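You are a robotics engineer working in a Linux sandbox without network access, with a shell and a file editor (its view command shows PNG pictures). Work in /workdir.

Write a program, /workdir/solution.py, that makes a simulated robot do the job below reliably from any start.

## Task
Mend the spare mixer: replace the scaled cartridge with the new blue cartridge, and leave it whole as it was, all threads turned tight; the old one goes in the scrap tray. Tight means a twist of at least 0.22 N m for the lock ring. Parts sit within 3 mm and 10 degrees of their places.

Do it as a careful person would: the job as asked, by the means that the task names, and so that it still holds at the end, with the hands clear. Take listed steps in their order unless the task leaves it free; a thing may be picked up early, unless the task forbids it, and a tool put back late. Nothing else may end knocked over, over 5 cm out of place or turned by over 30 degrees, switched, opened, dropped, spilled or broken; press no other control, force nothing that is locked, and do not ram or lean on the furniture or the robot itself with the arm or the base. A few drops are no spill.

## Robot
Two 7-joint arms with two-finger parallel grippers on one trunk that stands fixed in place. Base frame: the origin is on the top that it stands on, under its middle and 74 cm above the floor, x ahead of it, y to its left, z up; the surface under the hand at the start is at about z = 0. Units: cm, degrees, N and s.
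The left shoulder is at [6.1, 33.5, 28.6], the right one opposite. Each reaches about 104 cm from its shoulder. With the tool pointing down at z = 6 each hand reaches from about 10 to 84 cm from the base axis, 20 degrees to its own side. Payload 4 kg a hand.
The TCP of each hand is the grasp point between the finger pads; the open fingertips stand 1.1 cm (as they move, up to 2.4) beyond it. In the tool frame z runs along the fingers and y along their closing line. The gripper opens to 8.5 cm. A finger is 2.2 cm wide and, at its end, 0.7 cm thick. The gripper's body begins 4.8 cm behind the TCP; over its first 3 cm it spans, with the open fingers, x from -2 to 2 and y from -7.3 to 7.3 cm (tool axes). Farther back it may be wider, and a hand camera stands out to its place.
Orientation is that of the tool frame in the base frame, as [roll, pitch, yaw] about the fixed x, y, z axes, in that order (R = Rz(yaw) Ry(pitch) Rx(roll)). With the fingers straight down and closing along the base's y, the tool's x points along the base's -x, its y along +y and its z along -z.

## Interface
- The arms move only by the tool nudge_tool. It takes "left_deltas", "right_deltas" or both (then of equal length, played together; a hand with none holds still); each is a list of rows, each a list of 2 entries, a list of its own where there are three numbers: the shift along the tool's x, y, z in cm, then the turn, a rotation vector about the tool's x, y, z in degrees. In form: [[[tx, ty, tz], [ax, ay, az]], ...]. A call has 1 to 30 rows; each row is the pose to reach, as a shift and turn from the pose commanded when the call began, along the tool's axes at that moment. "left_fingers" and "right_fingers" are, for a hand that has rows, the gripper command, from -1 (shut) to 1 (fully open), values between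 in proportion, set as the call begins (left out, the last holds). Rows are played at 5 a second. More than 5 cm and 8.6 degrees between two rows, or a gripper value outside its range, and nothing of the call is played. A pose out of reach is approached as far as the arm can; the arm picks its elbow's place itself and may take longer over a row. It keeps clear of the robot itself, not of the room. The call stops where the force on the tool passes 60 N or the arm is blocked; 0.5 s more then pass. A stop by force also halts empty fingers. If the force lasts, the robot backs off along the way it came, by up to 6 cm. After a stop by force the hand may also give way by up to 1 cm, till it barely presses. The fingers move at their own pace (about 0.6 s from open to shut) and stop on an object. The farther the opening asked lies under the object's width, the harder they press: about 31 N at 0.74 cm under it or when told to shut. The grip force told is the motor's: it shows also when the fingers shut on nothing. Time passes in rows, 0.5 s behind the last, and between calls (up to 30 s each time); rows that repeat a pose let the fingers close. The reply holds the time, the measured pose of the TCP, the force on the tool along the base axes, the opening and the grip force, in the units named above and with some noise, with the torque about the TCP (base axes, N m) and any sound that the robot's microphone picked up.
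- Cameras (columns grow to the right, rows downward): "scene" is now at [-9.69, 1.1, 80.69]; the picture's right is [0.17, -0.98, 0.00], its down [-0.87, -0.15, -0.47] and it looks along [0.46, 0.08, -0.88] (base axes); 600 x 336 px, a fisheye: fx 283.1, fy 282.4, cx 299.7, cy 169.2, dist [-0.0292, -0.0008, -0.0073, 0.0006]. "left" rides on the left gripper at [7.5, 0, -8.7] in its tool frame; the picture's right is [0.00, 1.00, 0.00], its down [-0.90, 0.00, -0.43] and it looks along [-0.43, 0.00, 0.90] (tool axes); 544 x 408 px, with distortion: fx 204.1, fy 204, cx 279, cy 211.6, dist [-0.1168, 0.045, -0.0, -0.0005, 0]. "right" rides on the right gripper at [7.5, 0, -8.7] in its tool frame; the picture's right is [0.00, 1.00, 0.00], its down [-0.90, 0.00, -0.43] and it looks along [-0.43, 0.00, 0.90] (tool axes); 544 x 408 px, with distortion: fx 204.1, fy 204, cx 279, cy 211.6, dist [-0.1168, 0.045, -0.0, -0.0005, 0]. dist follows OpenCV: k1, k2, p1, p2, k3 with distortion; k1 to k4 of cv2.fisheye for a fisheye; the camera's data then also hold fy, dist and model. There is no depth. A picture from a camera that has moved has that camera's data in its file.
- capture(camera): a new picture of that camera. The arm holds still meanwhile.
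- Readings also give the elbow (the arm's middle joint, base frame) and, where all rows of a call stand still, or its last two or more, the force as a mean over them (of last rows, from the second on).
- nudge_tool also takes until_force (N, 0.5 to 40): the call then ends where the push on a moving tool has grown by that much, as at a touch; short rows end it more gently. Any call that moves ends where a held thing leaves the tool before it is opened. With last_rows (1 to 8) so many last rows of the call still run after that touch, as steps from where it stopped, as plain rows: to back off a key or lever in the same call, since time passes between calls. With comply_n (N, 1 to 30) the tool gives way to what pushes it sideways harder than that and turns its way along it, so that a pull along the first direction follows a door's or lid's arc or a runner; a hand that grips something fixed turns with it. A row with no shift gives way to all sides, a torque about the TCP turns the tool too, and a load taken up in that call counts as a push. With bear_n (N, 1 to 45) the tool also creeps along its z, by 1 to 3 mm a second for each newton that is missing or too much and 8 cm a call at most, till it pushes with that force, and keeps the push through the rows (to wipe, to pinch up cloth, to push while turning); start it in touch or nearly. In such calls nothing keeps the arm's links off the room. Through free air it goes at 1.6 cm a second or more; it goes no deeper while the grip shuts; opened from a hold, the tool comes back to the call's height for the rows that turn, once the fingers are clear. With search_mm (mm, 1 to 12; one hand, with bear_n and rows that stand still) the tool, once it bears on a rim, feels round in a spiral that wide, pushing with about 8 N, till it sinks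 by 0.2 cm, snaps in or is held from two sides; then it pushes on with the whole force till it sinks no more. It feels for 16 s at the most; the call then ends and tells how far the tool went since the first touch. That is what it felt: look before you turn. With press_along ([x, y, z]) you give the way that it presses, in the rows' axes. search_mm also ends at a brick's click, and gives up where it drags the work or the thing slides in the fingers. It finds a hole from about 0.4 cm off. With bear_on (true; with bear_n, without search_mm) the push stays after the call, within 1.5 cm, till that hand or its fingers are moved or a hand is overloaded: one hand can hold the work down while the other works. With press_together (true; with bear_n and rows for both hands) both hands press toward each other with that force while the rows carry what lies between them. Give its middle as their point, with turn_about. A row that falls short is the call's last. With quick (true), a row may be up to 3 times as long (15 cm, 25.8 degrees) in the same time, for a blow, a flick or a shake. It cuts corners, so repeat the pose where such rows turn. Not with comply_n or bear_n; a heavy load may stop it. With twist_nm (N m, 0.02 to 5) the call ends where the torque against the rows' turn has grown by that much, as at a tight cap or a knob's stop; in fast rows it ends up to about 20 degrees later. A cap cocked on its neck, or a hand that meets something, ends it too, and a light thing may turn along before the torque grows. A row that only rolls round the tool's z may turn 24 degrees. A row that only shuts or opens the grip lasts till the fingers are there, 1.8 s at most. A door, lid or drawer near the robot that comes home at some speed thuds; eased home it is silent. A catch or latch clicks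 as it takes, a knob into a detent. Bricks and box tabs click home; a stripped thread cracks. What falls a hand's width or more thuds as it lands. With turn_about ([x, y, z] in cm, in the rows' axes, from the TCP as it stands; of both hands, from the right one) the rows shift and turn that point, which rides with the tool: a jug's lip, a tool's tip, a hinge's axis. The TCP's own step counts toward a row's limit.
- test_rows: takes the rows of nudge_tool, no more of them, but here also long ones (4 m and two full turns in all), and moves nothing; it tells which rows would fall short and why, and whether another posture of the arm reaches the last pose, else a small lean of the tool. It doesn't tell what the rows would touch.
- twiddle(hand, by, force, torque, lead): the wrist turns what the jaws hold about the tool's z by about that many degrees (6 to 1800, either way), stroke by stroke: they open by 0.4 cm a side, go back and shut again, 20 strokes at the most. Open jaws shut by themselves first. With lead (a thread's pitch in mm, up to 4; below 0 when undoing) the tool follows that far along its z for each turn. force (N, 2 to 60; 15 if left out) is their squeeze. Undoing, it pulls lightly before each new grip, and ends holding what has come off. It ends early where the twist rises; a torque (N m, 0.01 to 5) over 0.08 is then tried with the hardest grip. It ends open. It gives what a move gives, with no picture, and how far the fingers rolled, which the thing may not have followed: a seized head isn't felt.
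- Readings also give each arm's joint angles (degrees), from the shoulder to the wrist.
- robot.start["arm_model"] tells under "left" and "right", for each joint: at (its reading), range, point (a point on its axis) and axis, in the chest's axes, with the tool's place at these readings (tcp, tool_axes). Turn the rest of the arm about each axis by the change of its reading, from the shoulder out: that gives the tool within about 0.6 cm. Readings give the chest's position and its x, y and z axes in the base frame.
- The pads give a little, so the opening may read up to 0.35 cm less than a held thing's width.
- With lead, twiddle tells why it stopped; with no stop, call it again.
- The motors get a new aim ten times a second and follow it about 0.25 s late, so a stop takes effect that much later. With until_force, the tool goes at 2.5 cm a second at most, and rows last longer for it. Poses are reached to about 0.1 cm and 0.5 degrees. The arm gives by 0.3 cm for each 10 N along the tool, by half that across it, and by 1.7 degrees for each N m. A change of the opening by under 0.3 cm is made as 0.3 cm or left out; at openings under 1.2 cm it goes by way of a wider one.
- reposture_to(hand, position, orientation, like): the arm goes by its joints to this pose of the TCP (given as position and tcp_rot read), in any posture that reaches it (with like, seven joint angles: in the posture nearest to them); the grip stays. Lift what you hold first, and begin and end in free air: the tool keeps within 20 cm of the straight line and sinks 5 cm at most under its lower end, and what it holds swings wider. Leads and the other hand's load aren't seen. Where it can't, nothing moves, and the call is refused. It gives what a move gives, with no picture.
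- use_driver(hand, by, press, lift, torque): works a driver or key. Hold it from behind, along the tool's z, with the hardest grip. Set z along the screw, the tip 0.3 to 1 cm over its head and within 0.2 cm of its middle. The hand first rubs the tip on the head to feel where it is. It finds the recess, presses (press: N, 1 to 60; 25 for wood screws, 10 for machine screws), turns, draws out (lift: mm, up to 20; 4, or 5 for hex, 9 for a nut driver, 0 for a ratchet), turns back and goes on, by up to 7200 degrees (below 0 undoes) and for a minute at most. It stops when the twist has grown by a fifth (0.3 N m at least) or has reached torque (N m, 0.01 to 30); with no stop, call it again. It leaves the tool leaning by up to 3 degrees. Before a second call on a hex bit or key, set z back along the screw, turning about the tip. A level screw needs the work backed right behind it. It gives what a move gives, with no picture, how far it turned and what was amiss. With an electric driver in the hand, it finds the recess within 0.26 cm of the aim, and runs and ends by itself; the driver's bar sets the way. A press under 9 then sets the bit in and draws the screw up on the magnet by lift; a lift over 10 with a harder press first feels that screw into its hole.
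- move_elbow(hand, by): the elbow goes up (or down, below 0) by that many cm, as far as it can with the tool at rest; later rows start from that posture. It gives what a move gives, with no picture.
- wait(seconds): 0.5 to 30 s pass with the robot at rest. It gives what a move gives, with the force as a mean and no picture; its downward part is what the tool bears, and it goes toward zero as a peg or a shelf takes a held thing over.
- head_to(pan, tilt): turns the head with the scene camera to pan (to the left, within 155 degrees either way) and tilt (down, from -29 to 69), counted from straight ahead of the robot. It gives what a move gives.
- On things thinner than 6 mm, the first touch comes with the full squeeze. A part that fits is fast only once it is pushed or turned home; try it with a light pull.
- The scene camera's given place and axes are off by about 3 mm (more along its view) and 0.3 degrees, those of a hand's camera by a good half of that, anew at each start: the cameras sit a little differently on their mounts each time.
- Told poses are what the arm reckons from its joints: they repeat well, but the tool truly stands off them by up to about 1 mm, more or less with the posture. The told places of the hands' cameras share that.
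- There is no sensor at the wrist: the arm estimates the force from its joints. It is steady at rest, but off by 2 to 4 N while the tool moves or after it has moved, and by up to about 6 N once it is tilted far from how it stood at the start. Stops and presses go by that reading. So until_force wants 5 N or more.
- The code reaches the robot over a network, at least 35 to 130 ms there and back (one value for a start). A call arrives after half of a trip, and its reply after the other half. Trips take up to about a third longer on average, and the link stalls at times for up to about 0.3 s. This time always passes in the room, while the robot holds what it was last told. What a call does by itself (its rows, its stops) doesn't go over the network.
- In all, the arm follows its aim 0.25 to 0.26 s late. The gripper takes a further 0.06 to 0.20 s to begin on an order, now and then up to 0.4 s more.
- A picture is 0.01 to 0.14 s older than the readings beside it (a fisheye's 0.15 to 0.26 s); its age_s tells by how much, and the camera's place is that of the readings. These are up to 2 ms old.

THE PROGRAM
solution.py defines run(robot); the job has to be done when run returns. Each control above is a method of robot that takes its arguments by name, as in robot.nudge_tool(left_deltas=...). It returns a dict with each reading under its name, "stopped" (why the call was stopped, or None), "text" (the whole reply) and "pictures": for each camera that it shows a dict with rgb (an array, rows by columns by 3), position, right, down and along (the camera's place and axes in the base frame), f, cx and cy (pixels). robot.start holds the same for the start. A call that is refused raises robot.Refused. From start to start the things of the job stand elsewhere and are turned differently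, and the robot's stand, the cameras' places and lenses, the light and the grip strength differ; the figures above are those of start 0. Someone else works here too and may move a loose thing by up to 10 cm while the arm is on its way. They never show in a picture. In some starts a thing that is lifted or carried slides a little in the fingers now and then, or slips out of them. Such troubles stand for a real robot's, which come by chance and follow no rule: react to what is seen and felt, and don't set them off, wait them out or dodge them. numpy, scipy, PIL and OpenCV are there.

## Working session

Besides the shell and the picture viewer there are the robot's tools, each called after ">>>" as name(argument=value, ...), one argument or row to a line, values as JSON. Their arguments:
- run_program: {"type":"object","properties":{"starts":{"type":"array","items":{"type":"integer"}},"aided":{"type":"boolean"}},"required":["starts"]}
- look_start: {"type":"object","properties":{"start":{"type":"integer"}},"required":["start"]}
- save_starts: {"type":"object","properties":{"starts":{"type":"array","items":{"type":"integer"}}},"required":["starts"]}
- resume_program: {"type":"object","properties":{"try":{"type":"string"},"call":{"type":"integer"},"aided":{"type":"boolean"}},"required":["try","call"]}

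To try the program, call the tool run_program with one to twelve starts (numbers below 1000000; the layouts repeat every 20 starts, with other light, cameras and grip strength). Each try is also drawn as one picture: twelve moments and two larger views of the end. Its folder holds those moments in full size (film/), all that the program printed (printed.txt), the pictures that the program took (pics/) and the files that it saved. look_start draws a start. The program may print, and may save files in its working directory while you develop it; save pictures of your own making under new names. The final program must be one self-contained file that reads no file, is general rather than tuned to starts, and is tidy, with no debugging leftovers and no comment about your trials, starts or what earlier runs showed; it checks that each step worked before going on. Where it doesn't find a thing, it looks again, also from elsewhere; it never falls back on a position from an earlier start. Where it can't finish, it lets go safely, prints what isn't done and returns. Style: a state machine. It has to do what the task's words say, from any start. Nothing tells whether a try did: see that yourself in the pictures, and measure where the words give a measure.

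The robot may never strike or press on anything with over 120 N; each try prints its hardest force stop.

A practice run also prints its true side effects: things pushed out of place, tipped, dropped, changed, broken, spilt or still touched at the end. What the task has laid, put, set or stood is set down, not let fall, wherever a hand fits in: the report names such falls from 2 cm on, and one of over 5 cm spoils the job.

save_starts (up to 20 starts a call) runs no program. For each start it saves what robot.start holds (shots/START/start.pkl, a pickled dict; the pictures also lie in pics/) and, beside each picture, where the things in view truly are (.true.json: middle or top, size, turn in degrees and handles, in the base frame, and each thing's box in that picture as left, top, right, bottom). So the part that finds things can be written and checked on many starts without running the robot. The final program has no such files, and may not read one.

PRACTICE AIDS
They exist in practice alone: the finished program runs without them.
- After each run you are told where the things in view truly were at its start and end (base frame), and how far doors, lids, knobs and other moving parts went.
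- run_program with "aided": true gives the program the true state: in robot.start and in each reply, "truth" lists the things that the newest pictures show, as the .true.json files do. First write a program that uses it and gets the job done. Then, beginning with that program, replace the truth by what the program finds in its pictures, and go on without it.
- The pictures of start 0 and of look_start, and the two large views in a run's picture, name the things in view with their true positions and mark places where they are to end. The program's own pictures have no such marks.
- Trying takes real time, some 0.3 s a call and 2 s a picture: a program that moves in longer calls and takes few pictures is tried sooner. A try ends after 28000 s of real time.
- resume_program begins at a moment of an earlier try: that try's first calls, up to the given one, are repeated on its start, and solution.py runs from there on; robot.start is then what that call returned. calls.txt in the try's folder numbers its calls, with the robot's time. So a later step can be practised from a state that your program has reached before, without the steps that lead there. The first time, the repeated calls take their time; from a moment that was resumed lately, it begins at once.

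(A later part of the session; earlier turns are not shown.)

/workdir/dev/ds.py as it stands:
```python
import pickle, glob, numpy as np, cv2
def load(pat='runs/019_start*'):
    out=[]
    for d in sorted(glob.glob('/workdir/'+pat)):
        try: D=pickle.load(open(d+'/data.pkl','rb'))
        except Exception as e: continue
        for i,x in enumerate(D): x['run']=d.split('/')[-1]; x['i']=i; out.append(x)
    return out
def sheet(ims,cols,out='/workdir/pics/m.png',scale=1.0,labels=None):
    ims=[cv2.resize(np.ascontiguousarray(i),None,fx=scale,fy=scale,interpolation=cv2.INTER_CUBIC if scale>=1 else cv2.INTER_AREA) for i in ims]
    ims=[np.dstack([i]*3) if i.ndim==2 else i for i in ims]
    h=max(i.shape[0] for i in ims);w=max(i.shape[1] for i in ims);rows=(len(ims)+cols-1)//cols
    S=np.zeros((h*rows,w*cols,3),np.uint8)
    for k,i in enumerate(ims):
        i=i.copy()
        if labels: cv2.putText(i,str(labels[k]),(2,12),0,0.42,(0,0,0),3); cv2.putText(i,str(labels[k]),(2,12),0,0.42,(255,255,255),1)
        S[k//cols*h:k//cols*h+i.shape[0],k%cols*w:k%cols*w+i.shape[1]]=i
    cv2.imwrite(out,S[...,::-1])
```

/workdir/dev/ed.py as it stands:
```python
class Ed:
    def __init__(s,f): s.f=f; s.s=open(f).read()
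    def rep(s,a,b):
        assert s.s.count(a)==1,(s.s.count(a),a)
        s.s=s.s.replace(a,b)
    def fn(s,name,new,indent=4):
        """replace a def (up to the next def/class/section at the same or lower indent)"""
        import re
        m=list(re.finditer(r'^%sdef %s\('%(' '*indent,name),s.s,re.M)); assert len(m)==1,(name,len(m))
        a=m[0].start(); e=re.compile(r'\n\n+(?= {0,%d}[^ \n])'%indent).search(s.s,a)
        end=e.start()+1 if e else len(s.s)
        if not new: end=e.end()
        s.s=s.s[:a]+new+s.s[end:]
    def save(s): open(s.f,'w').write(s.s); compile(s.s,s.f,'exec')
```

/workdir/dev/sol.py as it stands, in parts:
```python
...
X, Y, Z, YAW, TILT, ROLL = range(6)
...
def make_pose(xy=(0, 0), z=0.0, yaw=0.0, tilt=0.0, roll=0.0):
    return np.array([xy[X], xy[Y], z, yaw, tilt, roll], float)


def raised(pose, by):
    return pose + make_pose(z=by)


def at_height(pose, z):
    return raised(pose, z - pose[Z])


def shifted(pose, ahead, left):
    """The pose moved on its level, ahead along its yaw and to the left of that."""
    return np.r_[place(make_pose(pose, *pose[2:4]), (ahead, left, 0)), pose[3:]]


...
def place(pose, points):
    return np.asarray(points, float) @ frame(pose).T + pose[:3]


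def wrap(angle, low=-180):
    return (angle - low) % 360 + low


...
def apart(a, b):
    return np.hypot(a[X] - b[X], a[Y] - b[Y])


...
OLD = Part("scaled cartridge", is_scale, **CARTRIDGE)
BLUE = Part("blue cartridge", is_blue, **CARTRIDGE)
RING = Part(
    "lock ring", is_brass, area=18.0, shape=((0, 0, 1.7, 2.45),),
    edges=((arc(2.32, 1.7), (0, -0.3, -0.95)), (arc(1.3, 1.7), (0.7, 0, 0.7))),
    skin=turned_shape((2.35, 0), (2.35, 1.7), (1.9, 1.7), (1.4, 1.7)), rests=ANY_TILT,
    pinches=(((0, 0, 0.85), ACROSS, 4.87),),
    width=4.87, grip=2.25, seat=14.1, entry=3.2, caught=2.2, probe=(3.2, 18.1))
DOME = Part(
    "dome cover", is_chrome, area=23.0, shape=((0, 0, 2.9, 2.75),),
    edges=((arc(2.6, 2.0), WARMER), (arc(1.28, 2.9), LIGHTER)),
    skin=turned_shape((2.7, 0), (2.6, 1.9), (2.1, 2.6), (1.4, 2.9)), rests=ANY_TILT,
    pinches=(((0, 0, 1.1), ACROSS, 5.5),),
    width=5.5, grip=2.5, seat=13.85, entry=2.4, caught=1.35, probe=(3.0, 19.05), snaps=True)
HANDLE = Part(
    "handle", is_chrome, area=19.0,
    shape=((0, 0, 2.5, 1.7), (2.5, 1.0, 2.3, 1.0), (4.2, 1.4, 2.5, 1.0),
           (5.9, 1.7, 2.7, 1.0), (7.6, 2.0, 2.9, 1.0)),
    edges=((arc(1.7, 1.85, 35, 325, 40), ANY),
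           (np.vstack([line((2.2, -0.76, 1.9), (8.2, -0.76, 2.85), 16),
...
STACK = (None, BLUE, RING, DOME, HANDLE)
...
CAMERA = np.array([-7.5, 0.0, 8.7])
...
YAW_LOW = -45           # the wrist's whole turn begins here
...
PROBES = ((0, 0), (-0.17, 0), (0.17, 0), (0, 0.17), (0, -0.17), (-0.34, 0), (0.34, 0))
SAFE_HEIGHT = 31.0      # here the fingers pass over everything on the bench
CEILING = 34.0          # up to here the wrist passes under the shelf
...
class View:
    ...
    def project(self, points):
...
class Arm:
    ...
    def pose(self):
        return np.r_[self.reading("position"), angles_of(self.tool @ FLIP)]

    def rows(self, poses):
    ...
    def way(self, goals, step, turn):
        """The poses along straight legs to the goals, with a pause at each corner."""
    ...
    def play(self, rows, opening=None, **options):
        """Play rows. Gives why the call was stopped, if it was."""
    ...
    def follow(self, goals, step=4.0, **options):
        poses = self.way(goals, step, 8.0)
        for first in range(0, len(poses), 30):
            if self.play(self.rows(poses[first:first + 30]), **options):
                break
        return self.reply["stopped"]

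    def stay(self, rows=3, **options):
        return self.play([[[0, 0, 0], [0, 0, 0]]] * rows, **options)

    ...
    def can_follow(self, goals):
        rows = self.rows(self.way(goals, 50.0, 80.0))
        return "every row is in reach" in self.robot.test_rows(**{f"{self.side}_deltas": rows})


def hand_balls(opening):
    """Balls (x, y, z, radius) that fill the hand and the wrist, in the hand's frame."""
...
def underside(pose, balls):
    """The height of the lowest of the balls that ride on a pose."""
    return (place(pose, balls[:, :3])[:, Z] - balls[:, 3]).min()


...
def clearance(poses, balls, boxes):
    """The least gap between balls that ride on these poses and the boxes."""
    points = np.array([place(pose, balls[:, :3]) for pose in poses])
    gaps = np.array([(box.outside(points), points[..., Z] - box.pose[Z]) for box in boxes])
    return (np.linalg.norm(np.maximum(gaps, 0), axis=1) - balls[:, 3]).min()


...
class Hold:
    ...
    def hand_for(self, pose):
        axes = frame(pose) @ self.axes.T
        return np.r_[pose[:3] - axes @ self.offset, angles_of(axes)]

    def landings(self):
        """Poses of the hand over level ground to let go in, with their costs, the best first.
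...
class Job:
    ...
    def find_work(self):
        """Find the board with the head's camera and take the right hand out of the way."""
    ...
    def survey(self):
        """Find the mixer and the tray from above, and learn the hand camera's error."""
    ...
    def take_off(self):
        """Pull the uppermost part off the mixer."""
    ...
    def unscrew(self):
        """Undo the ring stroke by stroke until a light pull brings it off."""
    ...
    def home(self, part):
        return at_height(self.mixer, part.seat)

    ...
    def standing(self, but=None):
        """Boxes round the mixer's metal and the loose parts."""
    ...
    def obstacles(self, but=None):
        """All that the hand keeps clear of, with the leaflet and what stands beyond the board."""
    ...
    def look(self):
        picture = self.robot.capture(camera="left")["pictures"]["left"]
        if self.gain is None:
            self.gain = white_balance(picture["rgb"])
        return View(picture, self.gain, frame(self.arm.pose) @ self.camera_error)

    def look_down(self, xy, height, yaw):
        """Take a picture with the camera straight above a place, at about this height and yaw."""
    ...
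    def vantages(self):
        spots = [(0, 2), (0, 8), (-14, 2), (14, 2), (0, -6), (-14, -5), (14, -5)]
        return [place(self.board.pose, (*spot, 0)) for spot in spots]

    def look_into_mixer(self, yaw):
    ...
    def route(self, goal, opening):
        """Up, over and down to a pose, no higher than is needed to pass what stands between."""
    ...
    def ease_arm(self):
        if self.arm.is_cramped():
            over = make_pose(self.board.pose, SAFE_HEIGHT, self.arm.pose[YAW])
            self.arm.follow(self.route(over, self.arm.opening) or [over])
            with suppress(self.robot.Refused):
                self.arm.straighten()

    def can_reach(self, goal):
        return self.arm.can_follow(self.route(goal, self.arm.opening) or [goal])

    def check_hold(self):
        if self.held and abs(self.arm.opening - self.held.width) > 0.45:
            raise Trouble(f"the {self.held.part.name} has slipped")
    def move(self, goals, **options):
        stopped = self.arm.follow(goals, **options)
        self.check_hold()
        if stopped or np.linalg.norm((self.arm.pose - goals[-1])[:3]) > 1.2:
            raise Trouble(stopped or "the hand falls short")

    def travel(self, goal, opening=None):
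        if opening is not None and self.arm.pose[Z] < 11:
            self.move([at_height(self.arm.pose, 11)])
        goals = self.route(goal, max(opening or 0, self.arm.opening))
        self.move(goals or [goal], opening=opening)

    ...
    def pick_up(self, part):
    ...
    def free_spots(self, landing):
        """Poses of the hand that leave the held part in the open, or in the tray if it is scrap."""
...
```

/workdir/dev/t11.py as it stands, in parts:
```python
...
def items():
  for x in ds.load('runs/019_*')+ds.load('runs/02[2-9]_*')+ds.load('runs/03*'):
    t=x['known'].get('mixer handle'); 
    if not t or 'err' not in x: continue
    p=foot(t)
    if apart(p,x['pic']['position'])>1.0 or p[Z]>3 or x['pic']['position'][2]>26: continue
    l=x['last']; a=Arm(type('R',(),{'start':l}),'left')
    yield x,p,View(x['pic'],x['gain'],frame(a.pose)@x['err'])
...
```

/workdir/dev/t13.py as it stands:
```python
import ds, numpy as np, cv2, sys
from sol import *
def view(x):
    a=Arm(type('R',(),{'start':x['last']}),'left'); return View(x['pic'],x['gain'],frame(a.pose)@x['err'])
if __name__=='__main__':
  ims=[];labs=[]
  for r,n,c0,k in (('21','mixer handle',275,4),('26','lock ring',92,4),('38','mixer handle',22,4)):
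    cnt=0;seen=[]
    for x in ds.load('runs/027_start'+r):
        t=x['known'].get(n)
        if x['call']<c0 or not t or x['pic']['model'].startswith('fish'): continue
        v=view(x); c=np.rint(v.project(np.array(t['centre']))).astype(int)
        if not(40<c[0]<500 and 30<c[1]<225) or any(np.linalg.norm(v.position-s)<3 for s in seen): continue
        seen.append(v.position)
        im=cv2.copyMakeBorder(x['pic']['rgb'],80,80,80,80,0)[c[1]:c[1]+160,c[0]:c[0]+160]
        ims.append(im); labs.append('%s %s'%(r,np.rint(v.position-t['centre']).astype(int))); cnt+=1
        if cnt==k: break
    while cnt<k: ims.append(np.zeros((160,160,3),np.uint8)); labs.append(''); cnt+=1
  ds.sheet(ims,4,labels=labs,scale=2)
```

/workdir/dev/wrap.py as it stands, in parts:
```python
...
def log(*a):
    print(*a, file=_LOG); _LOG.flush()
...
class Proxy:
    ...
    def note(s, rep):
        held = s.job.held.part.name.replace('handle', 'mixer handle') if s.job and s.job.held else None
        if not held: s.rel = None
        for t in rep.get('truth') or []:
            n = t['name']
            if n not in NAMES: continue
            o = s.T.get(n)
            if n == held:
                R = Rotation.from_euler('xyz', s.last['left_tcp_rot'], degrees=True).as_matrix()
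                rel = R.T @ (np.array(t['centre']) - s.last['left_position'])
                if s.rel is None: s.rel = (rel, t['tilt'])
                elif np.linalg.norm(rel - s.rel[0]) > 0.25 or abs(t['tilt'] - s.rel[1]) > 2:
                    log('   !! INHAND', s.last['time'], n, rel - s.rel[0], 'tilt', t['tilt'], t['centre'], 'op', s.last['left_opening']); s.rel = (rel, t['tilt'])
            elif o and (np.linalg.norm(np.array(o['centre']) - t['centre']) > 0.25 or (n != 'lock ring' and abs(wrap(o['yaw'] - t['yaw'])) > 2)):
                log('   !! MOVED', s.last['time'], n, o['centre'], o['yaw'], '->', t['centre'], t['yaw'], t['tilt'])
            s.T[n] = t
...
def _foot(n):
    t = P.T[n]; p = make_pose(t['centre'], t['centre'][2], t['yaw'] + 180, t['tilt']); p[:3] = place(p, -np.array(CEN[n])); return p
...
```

>>> run_program(
  starts=[24,25],
  aided=true,
)

```text
start 24: the program ran to its end; ended at 1444 s after 900 calls; force stops 0; side effects: none; picture: runs/028_start24/film.png
truly, at the start (base frame, cm): blue cartridge middle [28.3, 18.4, 4.4], turned 142.0 degrees; dome cover middle [30.1, -6.5, 15.3], turned -90.0 degrees; mixer handle middle [30.1, -3.1, 18.5], turned -90.0 degrees; mixer scrap top [34.6, -24.5, 1.4], turned -90.0 degrees; spare mixer middle [30.1, -1.6, 8.1], turned -90.0 degrees; mixer leaflet middle [56.2, -25.6, 13.3], turned -95.0 degrees; scrap tray middle [34.6, -24.5, 2.3], turned -90.0 degrees; mixer parts board middle [28.6, -4.0, 0.5], turned -90.0 degrees
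truly, at the end (base frame, cm): blue cartridge middle [29.1, 19.8, 4.4], turned 141.0 degrees; lock ring middle [19.9, -27.8, 1.9], turned 45.0 degrees; dome cover middle [26.0, -25.4, 2.5], turned -84.0 degrees; mixer handle middle [20.0, -12.9, 2.5], turned -91.0 degrees; scaled cartridge middle [34.4, -24.5, 4.8], turned -89.0 degrees; mixer scrap top [34.6, -24.5, 1.4], turned -90.0 degrees; spare mixer middle [30.1, -1.7, 8.1], turned -90.0 degrees; mixer parts board middle [28.6, -4.0, 0.5], turned -90.0 degrees; scrap tray middle [34.6, -24.5, 2.3], turned -90.0 degrees; mixer leaflet middle [56.2, -25.6, 13.3], turned -95.0 degrees
put_on: the blue cartridge has slipped
retrieve: the blue cartridge is not to be seen
retrieve: the blue cartridge is not to be seen
retrieve: the blue cartridge is not to be seen
retrieve: the blue cartridge is not to be seen
retrieve: the blue cartridge is not to be seen
retrieve: the blue cartridge is not to be seen
retrieve: the blue cartridge is not to be seen
retrieve: the blue cartridge is not to be seen
retrieve: the blue cartridge is not to be seen
    views = [self.look_down(spot, guess[Z] + 22, spot[YAW]) for spot in around]
             ~~~~~~~~~~~~~~^^^^^^^^^^^^^^^^^^^^^^^^^^^^^^^^
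  File "solution.py", line 975, in look_down
    return self.look()
           ~~~~~~~~~^^
  File "solution.py", line 961, in look
    picture = self.robot.capture(camera="left")["pictures"]["left"]
              ~~~~~~~~~~~~~~~~~~^^^^^^^^^^^^^^^
  File "solution.py", line 1306, in g
    if s.n > globals().get('LIMIT', 900): raise RuntimeError('call limit')
                                          ^^^^^^^^^^^^^^^^^^^^^^^^^^^^^^^^
RuntimeError: call limit

start 25: the program ran to its end; ended at 726 s after 609 calls; force stops 0; side effects: none; picture: runs/028_start25/film.png
truly, at the start (base frame, cm): blue cartridge middle [36.4, 20.8, 4.4], turned -119.0 degrees; dome cover middle [35.1, -6.5, 15.3], turned -90.0 degrees; mixer handle middle [35.1, -3.1, 18.5], turned -90.0 degrees; mixer scrap top [39.6, -24.5, 1.4], turned -90.0 degrees; scrap tray middle [39.6, -24.5, 2.3], turned -90.0 degrees; mixer leaflet middle [61.1, -27.2, 13.3], turned -95.0 degrees; spare mixer middle [35.1, -1.6, 8.1], turned -90.0 degrees; mixer parts board middle [33.6, -4.0, 0.5], turned -90.0 degrees; square flask middle [54.6, 1.0, 83.0], turned -84.0 degrees; tidy tray middle [56.6, -19.0, 78.2], turned -90.0 degrees
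truly, at the end (base frame, cm): blue cartridge middle [36.4, 20.8, 4.4], turned -119.0 degrees; lock ring middle [24.8, -28.0, 1.9], turned 48.0 degrees; dome cover middle [27.8, -21.9, 2.5], turned -90.0 degrees; mixer handle middle [24.7, -13.1, 2.5], turned -90.0 degrees; scaled cartridge middle [15.2, 13.2, 3.4], turned 28.0 degrees; mixer scrap top [39.6, -24.5, 1.4], turned -90.0 degrees; spare mixer middle [35.1, -1.6, 8.1], turned -90.0 degrees; mixer parts board middle [33.6, -4.0, 0.5], turned -90.0 degrees; scrap tray middle [39.6, -24.5, 2.3], turned -90.0 degrees; mixer leaflet middle [61.1, -27.2, 13.3], turned -95.0 degrees
put_away: the scaled cartridge has slipped
retrieve: the scaled cartridge is not to be seen
retrieve: the scaled cartridge is not to be seen
retrieve: the scaled cartridge is not to be seen
retrieve: the scaled cartridge is not to be seen
retrieve: the scaled cartridge is not to be seen
retrieve: the scaled cartridge is not to be seen
retrieve: the scaled cartridge is not to be seen
retrieve: the scaled cartridge is not to be seen
retrieve: the scaled cartridge is not to be seen
retrieve: the scaled cartridge is not to be seen
retrieve: the scaled cartridge is not to be seen
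retrieve: the scaled cartridge is not to be seen
retrieve: the scaled cartridge is not to be seen
retrieve: the scaled cartridge is not to be seen
Not done: scaled cartridge, blue cartridge, lock ring, dome cover, handle not in place.
```

```bash
cd /workdir/dev && for s in 24 25; do sed 's/ q[0-9.]*\/[0-9.]*//g' ../runs/028_start$s/log.txt | grep -n -A22 "has slipped" | head -40 | cut -c1-170; done; head -8 ../runs/028_start24/log.txt | cut -c1-200
```

```text
61:  ## put_on: the blue cartridge has slipped
62-RECOVER call 134 t 212.1 None
63-INSPECT call 137 t 216.3 None
64-   look_into_mixer [30.1  -6.58  0.   89.76  0.    0.  ] None err [-0.   -0.01] -0.2 tilt 0
65-RETRIEVE call 140 t 219.1 None
66-   fallen blue cartridge [  29.18   19.68    1.   -158.      0.      0.  ] 0.258 0.4
67-   fallen blue cartridge [  29.22   19.73    1.   -146.      0.      0.  ] 0.256 0.4
68-   fallen blue cartridge [  29.13   19.68    1.   -180.      0.      0.  ] 0.252 0.4
69-   fallen blue cartridge [  29.24   19.7     1.   -154.      0.      0.  ] 0.26 0.4
70-   fallen blue cartridge [  29.17   19.69    1.   -150.      0.      0.  ] 0.26 0.4
71-   fallen blue cartridge [  29.23   19.71    1.   -172.      0.      0.  ] 0.259 0.4
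72-  ## retrieve: the blue cartridge is not to be seen
73-RECOVER call 220 t 346.8 None
74-INSPECT call 223 t 351.9 None
75-   straighten [106.3, 48.4, 102.6, 86.4, -48.2, 101.7, -70.6] -> [57.2, 17.8, -1.9, 84.6, 0.9, 77.8, 0.6] 9.8 []
76-   look_into_mixer [30.07 -6.59  0.   89.2   0.    0.  ] None err [-0.03 -0.02] -0.8 tilt 0
77-RETRIEVE call 229 t 366.4 None
78-   fallen blue cartridge [  29.17   19.67    1.   -150.      0.      0.  ] 0.257 0.4
79-   fallen blue cartridge [  29.12   19.68    1.   -184.      0.      0.  ] 0.258 0.4
80-   fallen blue cartridge [  29.12   19.67    1.   -172.      0.      0.  ] 0.251 0.5
81-   fallen blue cartridge [  29.23   19.67    1.   -154.      0.      0.  ] 0.251 0.4
82-   unreachable left hand would fall short: row 5, 6, 7 (row 5: joint 1 at its end (1 is at the shoulder); short by 1.2 cm and 12.0 degrees; another posture of the ar
83-   unreachable left hand would fall short: row 5, 6, 7 (row 5: joint 1 at its end (1 is at the shoulder); short by 4.2 cm and 37.0 degrees; another posture of the ar
49:  ## put_away: the scaled cartridge has slipped
50-RECOVER call 105 t 186.2 None
51-INSPECT call 108 t 190.6 None
52-   look_into_mixer [34.97 -6.57  0.   89.69  0.    0.  ] None err [-0.13 -0.1 ] -0.3 tilt 0
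53-RETRIEVE call 111 t 193.4 None
54-   fallen scaled cartridge [  46.89  -13.84    2.67 -169.     90.      0.  ] 0.093 0.4
55-   search scaled cartridge [  46.89  -13.84    2.67 -169.     90.      0.  ] TRUE [[44.7, -14.0, 2.8], -59.0, 90]
56-   !! MOVED 222.3 scaled cartridge [44.7, -14.0, 2.8] -59.0 -> [44.6, -14.2, 2.8] -66.0 90
57-   grab scaled cartridge [ 44.07 -14.38   3.93  11.2  -30.2    0.  ] [ 1.92 -0.   -2.44] 3.76
58-   unreachable left hand would fall short: row 5, 6, 7, 8 (row 5: the arm would meet the other arm; short by 1.8 cm and 39.0 degrees; no clear posture reaches the la
59-   !! INHAND 230.6 scaled cartridge [ 0.05 -0.08  0.01] tilt 149 [31.6, 6.5, 20.4] op 3.76
60-   !! INHAND 235.0 scaled cartridge [-0.03  0.03 -0.09] tilt 167 [24.7, 17.0, 5.8] op 3.76
61-   touch 4.91 lowest 1.88 true-believed [ -0.78  -0.43   5.65 -60.83 166.8 ] off axis 
62-   !! MOVED 240.0 scaled cartridge [24.7, 17.1, 4.4] -151.0 -> [24.2, 16.6, 4.3] -161.0 158
63-   !! MOVED 241.2 scaled cartridge [24.2, 16.6, 4.3] -161.0 -> [15.5, 13.3, 3.4] 28.0 1
64-   release [ 24.67  15.94   9.37 270.    59.7    0.3 ]
65-INSPECT call 136 t 241.2 None
66-   !! MOVED 245.0 scaled cartridge [15.5, 13.3, 3.4] 28.0 -> [15.2, 13.2, 3.4] 28.0 0
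67-   straighten [87.9, 28.5, 57.1, 79.8, -23.6, 84.7, -122.0] -> [52.5, 21.8, -1.5, 78.8, 0.8, 79.5, 6.0] 9.2 []
68-   look_into_mixer [35.   -6.54  0.   90.02  0.    0.  ] None err [-0.1  -0.07] 0.0 tilt 0
69-SCRAP call 142 t 256.5 None
70-INSPECT call 145 t 259.1 None
71-   look_into_mixer [35.01 -6.57  0.   89.75  0.    0.  ] None err [-0.09 -0.1 ] -0.3 tilt 0
FIND_WORK call 0 t 0.0 handle
SURVEY call 4 t 5.8 handle
 q0.85/0.09 q0.44/0.09 q0.00/0.84 q0.08/1.03   look_into_mixer [30.12 -6.5   0.   90.14  0.    0.  ] handle err [ 0.02 -0.03] 0.1 tilt 0
 q0.82/0.11 q0.44/0.12 q0.02/0.56 q0.08/0.97   look_into_mixer [30.05 -6.59  0.   90.17  0.    0.  ] handle err [-0.05 -0.12] 0.2 tilt 0
INSPECT call 13 t 16.2 handle
 q0.92/0.07 q0.47/0.07 q0.00/0.58 q0.07/1.09   look_into_mixer [30.09 -6.53  0.   90.72  0.    0.  ] handle err [-0.01 -0.06] 0.7 tilt 0
TAKE_OFF call 16 t 19.9 handle
   grab handle [30.07 -6.54 19.6  90.9   0.1   0.1 ] [-0.01 -0.   -2.53] 3.4
```

View /workdir/runs/028_start25/film.png

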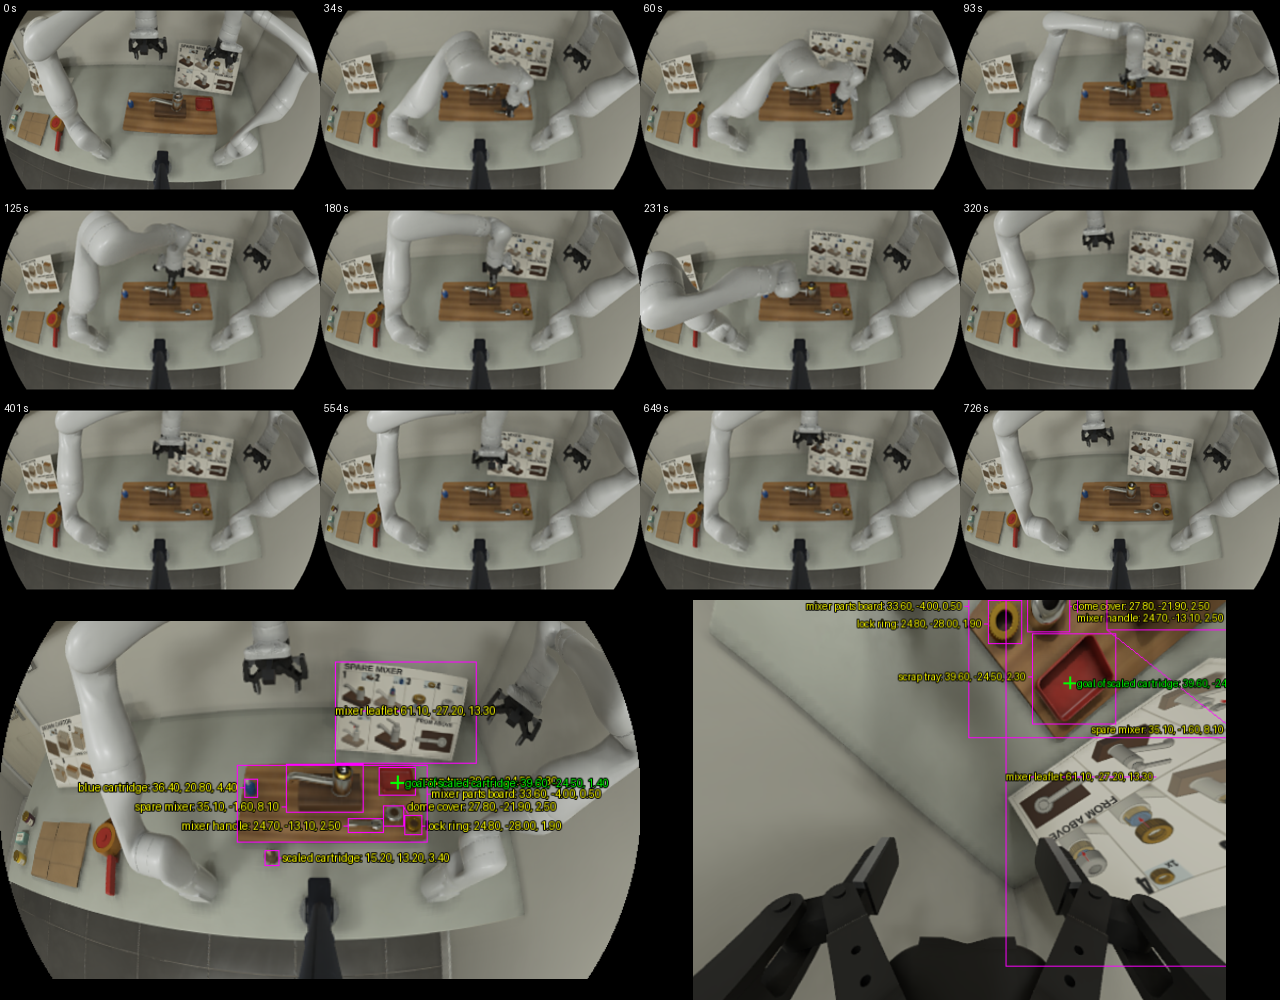

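```bash
cd /workdir/dev && cat > t14.py <<'EOF'
import ds, numpy as np, cv2, sys, pickle
from sol import *
from t13 import view
PARTS={p.name:p for p in (OLD,BLUE,RING,DOME,HANDLE)}
def falls(pat):
    import glob
    for d in sorted(glob.glob('/workdir/'+pat)):
        try: F=pickle.load(open(d+'/falls.pkl','rb')); D=pickle.load(open(d+'/data.pkl','rb'))
        except Exception: continue
        for f in F:
            f['xs']=D[f['idx']:f['idx']+f['n']]; f['run']=d.split('/')[-1]
            n=f['part'].replace('handle','mixer handle')
            f['true']=f['xs'][-1]['known'].get(n)
            yield f
if __name__=='__main__':
    ims=[]
    for pat in ('runs/028_start24','runs/028_start25'):
        f=next(falls(pat))
        for k in range(2):
          for x in f['xs']:
            v=view(x); c=np.rint(v.project(np.array(f['true']['centre']))).astype(int)
            im=x['pic']['rgb'] if k==0 else np.dstack([np.uint8(PARTS[f['part']].colour(v.smooth))*255]*3)
            ims.append(cv2.copyMakeBorder(im,50,50,50,50,0)[c[1]:c[1]+100,c[0]:c[0]+100])
    ds.sheet(ims,6,scale=2.6)
EOF
python t14.py
```

```text
(no output)
```

View /workdir/pics/m.png

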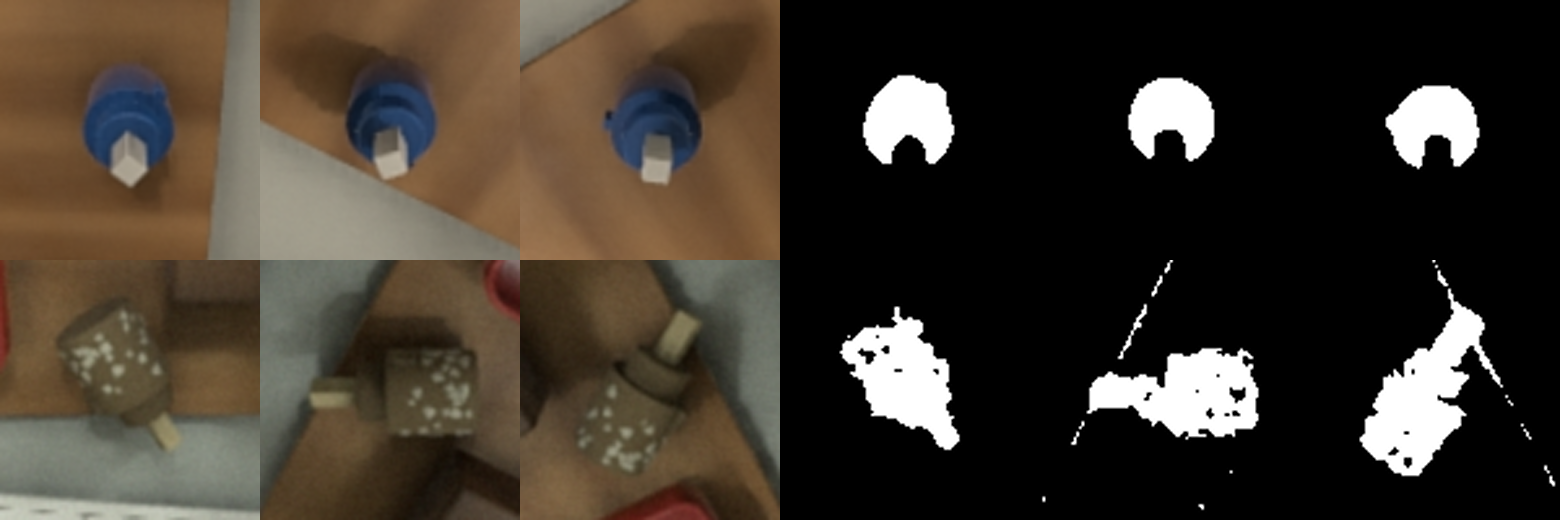

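```bash
cd /workdir/dev && python - <<'EOF'
from t14 import *
f=next(falls('runs/028_start25'))
print(f['true']); print(f['xs'][0]['known']['mixer handle'])
EOF
cat > prep_drop.py <<'EOF'

LIMIT = 900
def prepare(job):
    import types
    rng = np.random.default_rng(int(abs(P.start['left_position'][0]) * 100) + globals().get('SEED', 0))
    def tname(part): return part.name.replace('handle', 'mixer handle')
    def pictures(part, kind):
        job.places.pop(part, None)
        job.move([at_height(job.arm.pose, SAFE_HEIGHT)])
        job.ease_arm()
        i0 = len(P.data)
        job.look_down(job.vantages()[0], 40, 0)
        t = P.T[tname(part)]; c = np.array(t['centre'])
        log('   DROPPED', kind, part.name, t['centre'], t['yaw'], t['tilt'], 'rel', c[:2] - job.mixer[:2])
        job.places[part] = make_pose(c, max(c[2] - part.shape[0][2] / 2, 0), t['yaw'] + 180)
        if part is HANDLE: job.places[part] = _foot(tname(part)); job.places[part][TILT] = 0; job.places[part][Z] = c[2] - 1.4
        try:
            job.look_down(c + np.r_[rng.normal(0, .5, 2), 0], max(c[2] + 16, 19.7), 90)
            for yaw in (0, 90, 180, 270):
                spot = shifted(make_pose(c, yaw=yaw), 11, 0)
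                best = None
                for rise in (0, 3, 6, 10):
                    for turn in sorted((90, -90, 60, -60, 120, -120, 30, -30, 0), key=lambda a: abs(abs(a) - 90) * 9 + abs(wrap(yaw + a, YAW_LOW) - job.arm.pose[YAW])):
                        hand = make_pose(spot, c[2] + 16.5 + rise, wrap(yaw + turn, YAW_LOW)); hand[:3] = place(hand, -CAMERA)
                        if clearance([hand], hand_balls(8.5), job.obstacles()) > 1.2 and job.can_reach(hand): best = hand; break
                    if best is not None: break
                if best is not None: job.travel(best, opening=8.5); job.look()
        except Trouble as e: log('  trouble', e)
        P.falls.append(dict(idx=i0, n=len(P.data) - i0, part=part.name, kind=kind, near=c, hidden=[vars(b) for b in job.standing(but=part)], mixer=job.mixer.copy(), board=vars(job.board), tray=vars(job.tray), top=job.top and job.top.name, places={k.name: v for k, v in job.places.items()}))
        return P.T[tname(part)]
    def drop_on(goals):
        poses = job.arm.way(goals, 4.0, 8.0)
        high = [i for i, p in enumerate(poses) if underside(p, job.held.balls) > 9 and apart(p, job.mixer) > 3.5] or [len(poses) // 2]
        k = int(rng.choice(high))
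        for a in range(0, k + 1, 30):
            if job.arm.play(job.arm.rows(poses[a:min(a + 30, k + 1)])): break
        w = job.held.width; job.held = None
        job.arm.play(job.arm.rows([poses[k]] * 2 + [at_height(p, poses[k][Z]) for p in poses[k + 1:k + 2]]), opening=w + 1.0)
    def script():
        job.find_work(); job.survey()
        for part in (HANDLE, DOME, RING, OLD, BLUE):
          try:
            job.ease_arm(); job.look_into_mixer(90)
            if part is not BLUE:
                if job.top is not part: log('  wrong top'); continue
                job.unscrew() if part is RING else job.take_off()
                job.move([raised(job.arm.pose, part.entry)], step=1.0)
                job.top = STACK[STACK.index(BLUE if part is OLD else part) - 1]
                hand = next(job.free_spots(job.held.landings()[0][1]))
                drop_on(job.route(raised(hand, 2.5), 6))
            else:
                job.pick_up(part); drop_on(job.route(raised(job.held.hand_for(job.home(part)), 5), 6))
            t = pictures(part, 'natural')
            if t['tilt'] < 25 and part is not OLD:
                job.pick_up(part)
                spot = make_pose(job.mixer[:2] + [rng.uniform(-11, -5), rng.choice([rng.uniform(-20, -11), rng.uniform(18, 24)])], rng.uniform(16, 24), rng.uniform(-20, 40), rng.choice([-1, 1]) * rng.uniform(35, 60))
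                if not job.can_reach(spot): spot[YAW] = 0; spot[TILT] = -40
                job.travel(spot); w = job.held.width; job.held = None
                job.arm.stay(4, opening=w + 1.5)
                job.move([at_height(job.arm.pose, 30) * [1, 1, 1, 1, 0, 0]])
                pictures(part, 'tilted')
          except (Trouble, P.Refused, StopIteration) as e:
            log('  trouble', e); job.held = None; job.arm.stay(4, opening=8.5); job.arm.follow([at_height(job.arm.pose, 30) * [1, 1, 1, 1, 0, 0]])
            if job.mixer is None: break
    job.run = script
EOF
cat sol.py wrap.py prep_drop.py > ../solution.py
```

```text
{'name': 'scaled cartridge', 'centre': [44.7, -14.0, 2.8], 'size': [3.8, 3.5, 6.8], 'yaw': -59.0, 'tilt': 90, 'foot_top_z': [0.4, 5.2]}
{'name': 'mixer handle', 'centre': [24.7, -13.1, 2.5], 'size': [10.2, 3.4, 2.9], 'yaw': -90.0, 'tilt': 0, 'foot_top_z': [1.0, 4.0]}
```

>>> run_program(
  starts=[0,1],
  aided=true,
)

```text
start 0: the program ran to its end; ended at 508 s after 460 calls; force stops 0; side effects: mixer worn was dropped, not set down; mixer ring was dropped, not set down; mixer cartridge was dropped, not set down; mixer lever was dropped, not set down; picture: runs/029_start0/film.png
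truly, at the start (base frame, cm): blue cartridge middle [33.1, 24.2, 4.4], turned 158.0 degrees; dome cover middle [30.1, -1.5, 15.3], turned -90.0 degrees; mixer handle middle [30.1, 1.9, 18.5], turned -90.0 degrees; mixer scrap top [34.6, -19.5, 1.4], turned -90.0 degrees; mixer leaflet middle [54.4, -22.8, 13.3], turned -90.0 degrees; scrap tray middle [34.6, -19.5, 2.3], turned -90.0 degrees; spare mixer middle [30.1, 3.4, 8.1], turned -90.0 degrees; mixer parts board middle [28.6, 1.0, 0.5], turned -90.0 degrees
truly, at the end (base frame, cm): blue cartridge middle [16.3, 17.1, 4.4], turned 21.0 degrees; lock ring middle [16.9, -21.5, 1.9], turned -132.0 degrees; dome cover middle [6.4, -16.7, 1.5], turned -78.0 degrees; mixer handle middle [30.3, -12.3, 1.9], turned -123.0 degrees; scaled cartridge middle [32.2, -15.2, 4.4], turned 103.0 degrees; mixer scrap top [34.7, -19.7, 1.4], turned -90.0 degrees; spare mixer middle [30.1, 3.4, 8.1], turned -90.0 degrees; mixer parts board middle [28.6, 1.0, 0.5], turned -90.0 degrees; scrap tray middle [34.7, -19.7, 2.3], turned -90.0 degrees; mixer leaflet middle [54.4, -22.8, 13.3], turned -90.0 degrees

start 1: the program ran to its end; ended at 161 s after 289 calls; force stops 0; side effects: none; picture: runs/029_start1/film.png
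truly, at the start (base frame, cm): blue cartridge middle [34.6, 26.5, 4.4], turned -15.0 degrees; dome cover middle [35.1, -1.5, 15.3], turned -90.0 degrees; mixer handle middle [35.1, 1.9, 18.5], turned -90.0 degrees; mixer scrap top [39.6, -19.5, 1.4], turned -90.0 degrees; spare mixer middle [35.1, 3.4, 8.1], turned -90.0 degrees; tidy tray middle [56.6, -14.0, 78.2], turned -90.0 degrees; tidy parts board middle [59.1, -14.0, 78.7], turned -90.0 degrees; mixer parts board middle [33.6, 1.0, 0.5], turned -90.0 degrees; sponge cradle middle [53.1, -34.0, 79.1], turned -95.0 degrees; scrap tray middle [39.6, -19.5, 2.3], turned -90.0 degrees
truly, at the end (base frame, cm): dome cover middle [35.1, -1.5, 15.3], turned -90.0 degrees; mixer handle middle [33.9, -19.4, 3.1], turned -166.0 degrees; mixer scrap top [39.7, -19.5, 1.4], turned -90.0 degrees; scrap tray middle [39.7, -19.5, 2.3], turned -90.0 degrees; mixer leaflet middle [62.1, -22.8, 13.3], turned -93.0 degrees; spare mixer middle [35.1, 3.4, 8.1], turned -90.0 degrees; mixer parts board middle [33.6, 1.0, 0.5], turned -90.0 degrees
```

```bash
cd /workdir/dev && for s in 0 1; do sed 's/ q[0-9.]*\/[0-9.]*//g' ../runs/029_start$s/log.txt | grep  "DROPPED\|trouble\|STOP\|wrong\|Error" | cut -c1-170; done; grep -c unreach ../runs/029_start1/log.txt; grep unreach ../runs/029_start1/log.txt | head -5
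```

```text
   DROPPED natural handle [20.3, -7.8, 1.9] -90.0 19 rel [-9.8  -6.36]
   DROPPED tilted handle [30.3, -12.3, 1.9] -123.0 19 rel [  0.2  -10.86]
   DROPPED natural dome cover [6.4, -16.7, 1.5] -78.0 180 rel [-23.69 -15.25]
   DROPPED natural lock ring [19.8, -10.4, 1.9] 45.0 0 rel [-10.24  -8.93]
   DROPPED tilted lock ring [16.9, -21.5, 1.9] -132.0 0 rel [-13.14 -20.03]
   DROPPED natural scaled cartridge [32.2, -15.2, 4.4] 103.0 145 rel [  2.14 -13.74]
   DROPPED natural blue cartridge [10.1, 1.7, 3.4] 87.0 0 rel [-19.99   3.14]
   DROPPED tilted blue cartridge [16.3, 17.1, 4.4] 21.0 0 rel [-13.79  18.54]
   DROPPED natural handle [25.2, -8.3, 1.9] -87.0 19 rel [-9.95 -6.8 ]
   DROPPED tilted handle [33.9, -19.4, 3.1] -166.0 8 rel [ -1.25 -17.9 ]
  trouble no place to look from is in reach
  trouble no place to look from is in reach
  trouble no place to look from is in reach
  trouble no place to look from is in reach
193
   unreachable left hand would fall short: row 4, 5 (row 4: the arm would meet the other arm; short by 2.4 cm and 23.0 degrees; no clear posture reaches the last pos
   unreachable left hand would fall short: row 1, 2, 3 (row 1: joint 4 at its end (1 is at the shoulder); short by 11.8 cm and 0.0 degrees; another posture of the ar
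   unreachable left hand would fall short: row 1, 2 (row 1: joint 4 at its end (1 is at the shoulder); short by 11.8 cm and 0.0 degrees; another posture of the arm r
   unreachable left hand would fall short: row 1, 2, 3 (row 1: joint 4 at its end (1 is at the shoulder); short by 11.8 cm and 0.0 degrees; another posture of the ar
   unreachable left hand would fall short: row 1, 2 (row 1: joint 4 at its end (1 is at the shoulder); short by 11.8 cm and 0.0 degrees; another posture of the arm r
```

```bash
cd /workdir/dev && sed 's/ q[0-9.]*\/[0-9.]*//g' ../runs/029_start1/log.txt | grep -A12 "DROPPED tilted" | cut -c1-250; python - <<'EOF'
import ds
D=ds.load('runs/029_start1')
for x in D[-4:]: print(x['call'],x['last']['left_position'],x['last']['left_tcp_rot'],x['last']['left_joint angles'],x['last']['left_elbow'])
EOF
grep -h -A3 "left the tool" ../runs/0{19,20,21,22,23,24,25,26,27,28}_start*/log.txt | sed 's/ q[0-9.]*\/[0-9.]*//g' | grep -B3 "has slipped" | cut -c1-150 | head -80
```

```text
   DROPPED tilted handle [33.9, -19.4, 3.1] -166.0 8 rel [ -1.25 -17.9 ]
   unreachable left hand would fall short: row 1, 2, 3 (row 1: joint 4 at its end (1 is at the shoulder); short by 11.8 cm and 0.0 degrees; another posture of the ar
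   unreachable left hand would fall short: row 1, 2 (row 1: joint 4 at its end (1 is at the shoulder); short by 11.8 cm and 0.0 degrees; another posture of the arm r
   unreachable left hand would fall short: row 1, 2, 3 (row 1: joint 4 at its end (1 is at the shoulder); short by 11.8 cm and 0.0 degrees; another posture of the ar
   unreachable left hand would fall short: row 1, 2 (row 1: joint 4 at its end (1 is at the shoulder); short by 11.8 cm and 0.0 degrees; another posture of the arm r
   unreachable left hand would fall short: row 1, 2, 3 (row 1: joint 4 at its end (1 is at the shoulder); short by 11.8 cm and 0.0 degrees; another posture of the ar
   unreachable left hand would fall short: row 1, 2, 3 (row 1: joint 4 at its end (1 is at the shoulder); short by 14.9 cm and 0.0 degrees; another posture of the ar
   unreachable left hand would fall short: row 1, 2 (row 1: joint 4 at its end (1 is at the shoulder); short by 11.8 cm and 0.0 degrees; another posture of the arm r
   unreachable left hand would fall short: row 1, 2, 3 (row 1: joint 4 at its end (1 is at the shoulder); short by 11.8 cm and 0.0 degrees; another posture of the ar
   unreachable left hand would fall short: row 1, 2, 3 (row 1: joint 4 at its end (1 is at the shoulder); short by 14.9 cm and 0.0 degrees; another posture of the ar
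   unreachable left hand would fall short: row 1, 2, 3 (row 1: joint 4 at its end (1 is at the shoulder); short by 14.9 cm and 0.0 degrees; another posture of the ar
   unreachable left hand would fall short: row 1, 2 (row 1: joint 4 at its end (1 is at the shoulder); short by 11.8 cm and 0.0 degrees; another posture of the arm r
   unreachable left hand would fall short: row 1, 2, 3 (row 1: joint 4 at its end (1 is at the shoulder); short by 11.8 cm and 0.0 degrees; another posture of the ar
77 [44.93, -11.83, 10.87] [-179.9, 0.1, -89.8] [39.6, 50.4, -19.4, 68.6, 16.7, 63.7, 30.0] [31.18, 12.9, 55.62]
81 [26.4, -8.24, 10.91] [179.9, 0.2, -0.3] [61.9, 33.7, -2.2, 100.1, 1.4, 46.2, -64.4] [17.49, 12.69, 63.62]
85 [22.91, -11.86, 10.91] [-179.8, 0.1, -90.0] [53.1, 38.7, -25.7, 95.4, 20.8, 50.8, 2.8] [22.22, 12.49, 61.61]
89 [41.35, -30.26, 10.94] [-179.6, 0.0, -179.9] [60.2, 79.4, -38.9, 2.5, 38.5, 98.4, 118.1] [27.1, -2.5, 36.71]
   look_into_mixer [35.07 -1.4   0.   88.68  0.  ] dome cover err [-0.04  0.07] -0.3 tilt 0
--
   !! STOP 106 182.7 [35.18, -6.47, 22.7] stopped in row 5 (left hand): the held thing left the tool; the commanded pose is now the measured one
  ## put_away: the scaled cartridge has slipped
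--
   look_into_mixer [30.12  3.41  0.   89.8   0.  ] dome cover err [ 0.02 -0.02] -0.2 tilt 0
--
   !! STOP 76 134.2 [30.05, -6.38, 21.65] stopped in row 5 (left hand): the held thing left the tool; the commanded pose is now the measured one
  ## put_away: the lock ring has slipped
--
   look_into_mixer [30.2  -6.34  0.   97.96  0.  ] dome cover err [0.12 0.09] -0.0 tilt 0
--
   !! STOP 277 488.8 [20.2, -15.04, 14.38] stopped in row 4 (left hand): the held thing left the tool; the commanded pose is now the measured one
  ## put_on: the handle has slipped
--
   look_into_mixer [29.95 -6.5   0.   89.59  0.  ] dome cover err [-0.15  0.07] -0.4 tilt 0
--
   !! STOP 120 203.5 [34.58, 20.21, 20.91] stopped in row 4 (left hand): the held thing left the tool; the commanded pose is now the measured one
  ## put_on: the blue cartridge has slipped
--
   look_into_mixer [35.15 -6.55  0.   89.37  0.  ] dome cover err [0.05 0.02] -0.6 tilt 0
--
   !! STOP 156 249.7 [19.58, -12.94, 17.01] stopped in row 5 (left hand): the held thing left the tool; the commanded pose is now the measured one
  ## put_on: the lock ring has slipped
--
   look_into_mixer [30.04  8.29  0.   89.16  0.  ] dome cover err [-0.06 -0.14] -0.8 tilt 0
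--
   !! STOP 84 142.1 [30.05, -6.56, 21.62] stopped in row 5 (left hand): the held thing left the tool; the commanded pose is now the measured one
  ## put_away: the lock ring has slipped
--
   !! MOVED 179.0 dome cover [20.0, -20.8, 2.5] -90.0 -> [18.7, -18.5, 2.5] -90.0 0
--
   !! STOP 253 417.6 [39.63, 11.9, 17.0] stopped in row 5 (left hand): the held thing left the tool; the commanded pose is now the measured one
  ## put_on: the lock ring has slipped
--
   look_into_mixer [35.06 -1.57  0.   89.5   0.  ] dome cover err [-0.04  0.  ] -0.5 tilt 0
--
   !! STOP 127 213.7 [31.46, 18.38, 20.1] stopped in row 4 (left hand): the held thing left the tool; the commanded pose is now the measured one
  ## put_on: the blue cartridge has slipped
--
   look_into_mixer [30.02 -6.47  0.   90.14  0.  ] dome cover err [-0.08  0.1 ] 0.1 tilt 0
--
   !! STOP 160 245.4 [25.37, -23.2, 15.27] stopped in row 4 (left hand): the held thing left the tool; the commanded pose is now the measured one
  ## put_on: the lock ring has slipped
--
--
   !! STOP 273 432.1 [25.73, -9.78, 23.66] stopped in row 8 (left hand): the held thing left the tool; the commanded pose is now the measured one
   heard 432.1 thud
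  ## put_on: the handle has slipped
RECOVER call 273 t 432.1 dome cover
--
   !! STOP 610 857.0 [25.4, -9.87, 16.75] stopped in row 4 (left hand): the held thing left the tool; the commanded pose is now the measured one
  ## put_on: the handle has slipped
--
   !! STOP 91 156.7 [20.68, -16.04, 23.64] stopped in row 7 (left hand): the held thing left the tool; the commanded pose is now the measured one
   heard 156.7 thud
   !! INHAND 156.7 lock ring [ 4.6   1.49 19.11] tilt 40 [23.2, -11.9, 3.2] op 0.0
  ## put_away: the lock ring has slipped
--
--
   !! STOP 21 27.7 [26.33, -9.53, 24.34] stopped in row 4 (left hand): the held thing left the tool; the commanded pose is now the measured one
   !! INHAND 27.7 mixer handle [-7.33 -7.66 17.17] tilt 16 [34.0, 1.1, 6.0] op 0.0
  ## put_away: the handle has slipped
--
   look_into_mixer [35.15 -1.54  0.   89.73  0.  ] dome cover err [0.05 0.03] -0.3 tilt 0
--
   !! STOP 134 212.1 [28.35, 18.36, 24.97] stopped in row 6 (left hand): the held thing left the tool; the commanded pose is now the measured one
  ## put_on: the blue cartridge has slipped
--
   !! STOP 105 186.2 [38.99, -21.84, 25.77] stopped in row 7 (left hand): the held thing left the tool; the commanded pose is now the measured one
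   heard 186.2 thud
   !! INHAND 186.2 scaled cartridge [-7.92 -5.7  19.01] tilt 90 [44.7, -14.0, 2.8] op 0.0
  ## put_away: the scaled cartridge has slippedgrep: ../runs/019_start*/log.txt: No such file or directory
grep: ../runs/020_start*/log.txt: No such file or directory
grep: ../runs/021_start*/log.txt: No such file or directory
```

```bash
cd /workdir/dev && cat > e5.py <<'EOF'
from ed import Ed
e=Ed('sol.py')
e.fn('can_reach','''    def can_reach(self, goal):
        """Whether the hand can get to a pose, and from there up again."""
        way_back = at_height(goal, max(goal[Z], PASSING_HEIGHT))
        return self.arm.can_follow([*self.route(goal, self.arm.opening), way_back])
''')
e.rep('''SAFE_HEIGHT = 31.0 ''','''PASSING_HEIGHT = 26.0   # here the empty fingers pass over the mixer
SAFE_HEIGHT = 31.0 ''')
e.rep('''        self.move(goals or [goal], opening=opening)''','''        self.move(goals or [goal], opening=opening, step=2.5 if self.held else 4.0)''')
e.save()
EOF
python e5.py && sed -i 's/job.arm.way(goals, 4.0, 8.0)/job.arm.way(goals, 2.5, 8.0)/; s/job.move(\[at_height(job.arm.pose, SAFE_HEIGHT)\])/job.arm.follow([at_height(job.arm.pose, 26)])/' prep_drop.py && cat sol.py wrap.py prep_drop.py > ../solution.py
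```

```text
(no output)
```

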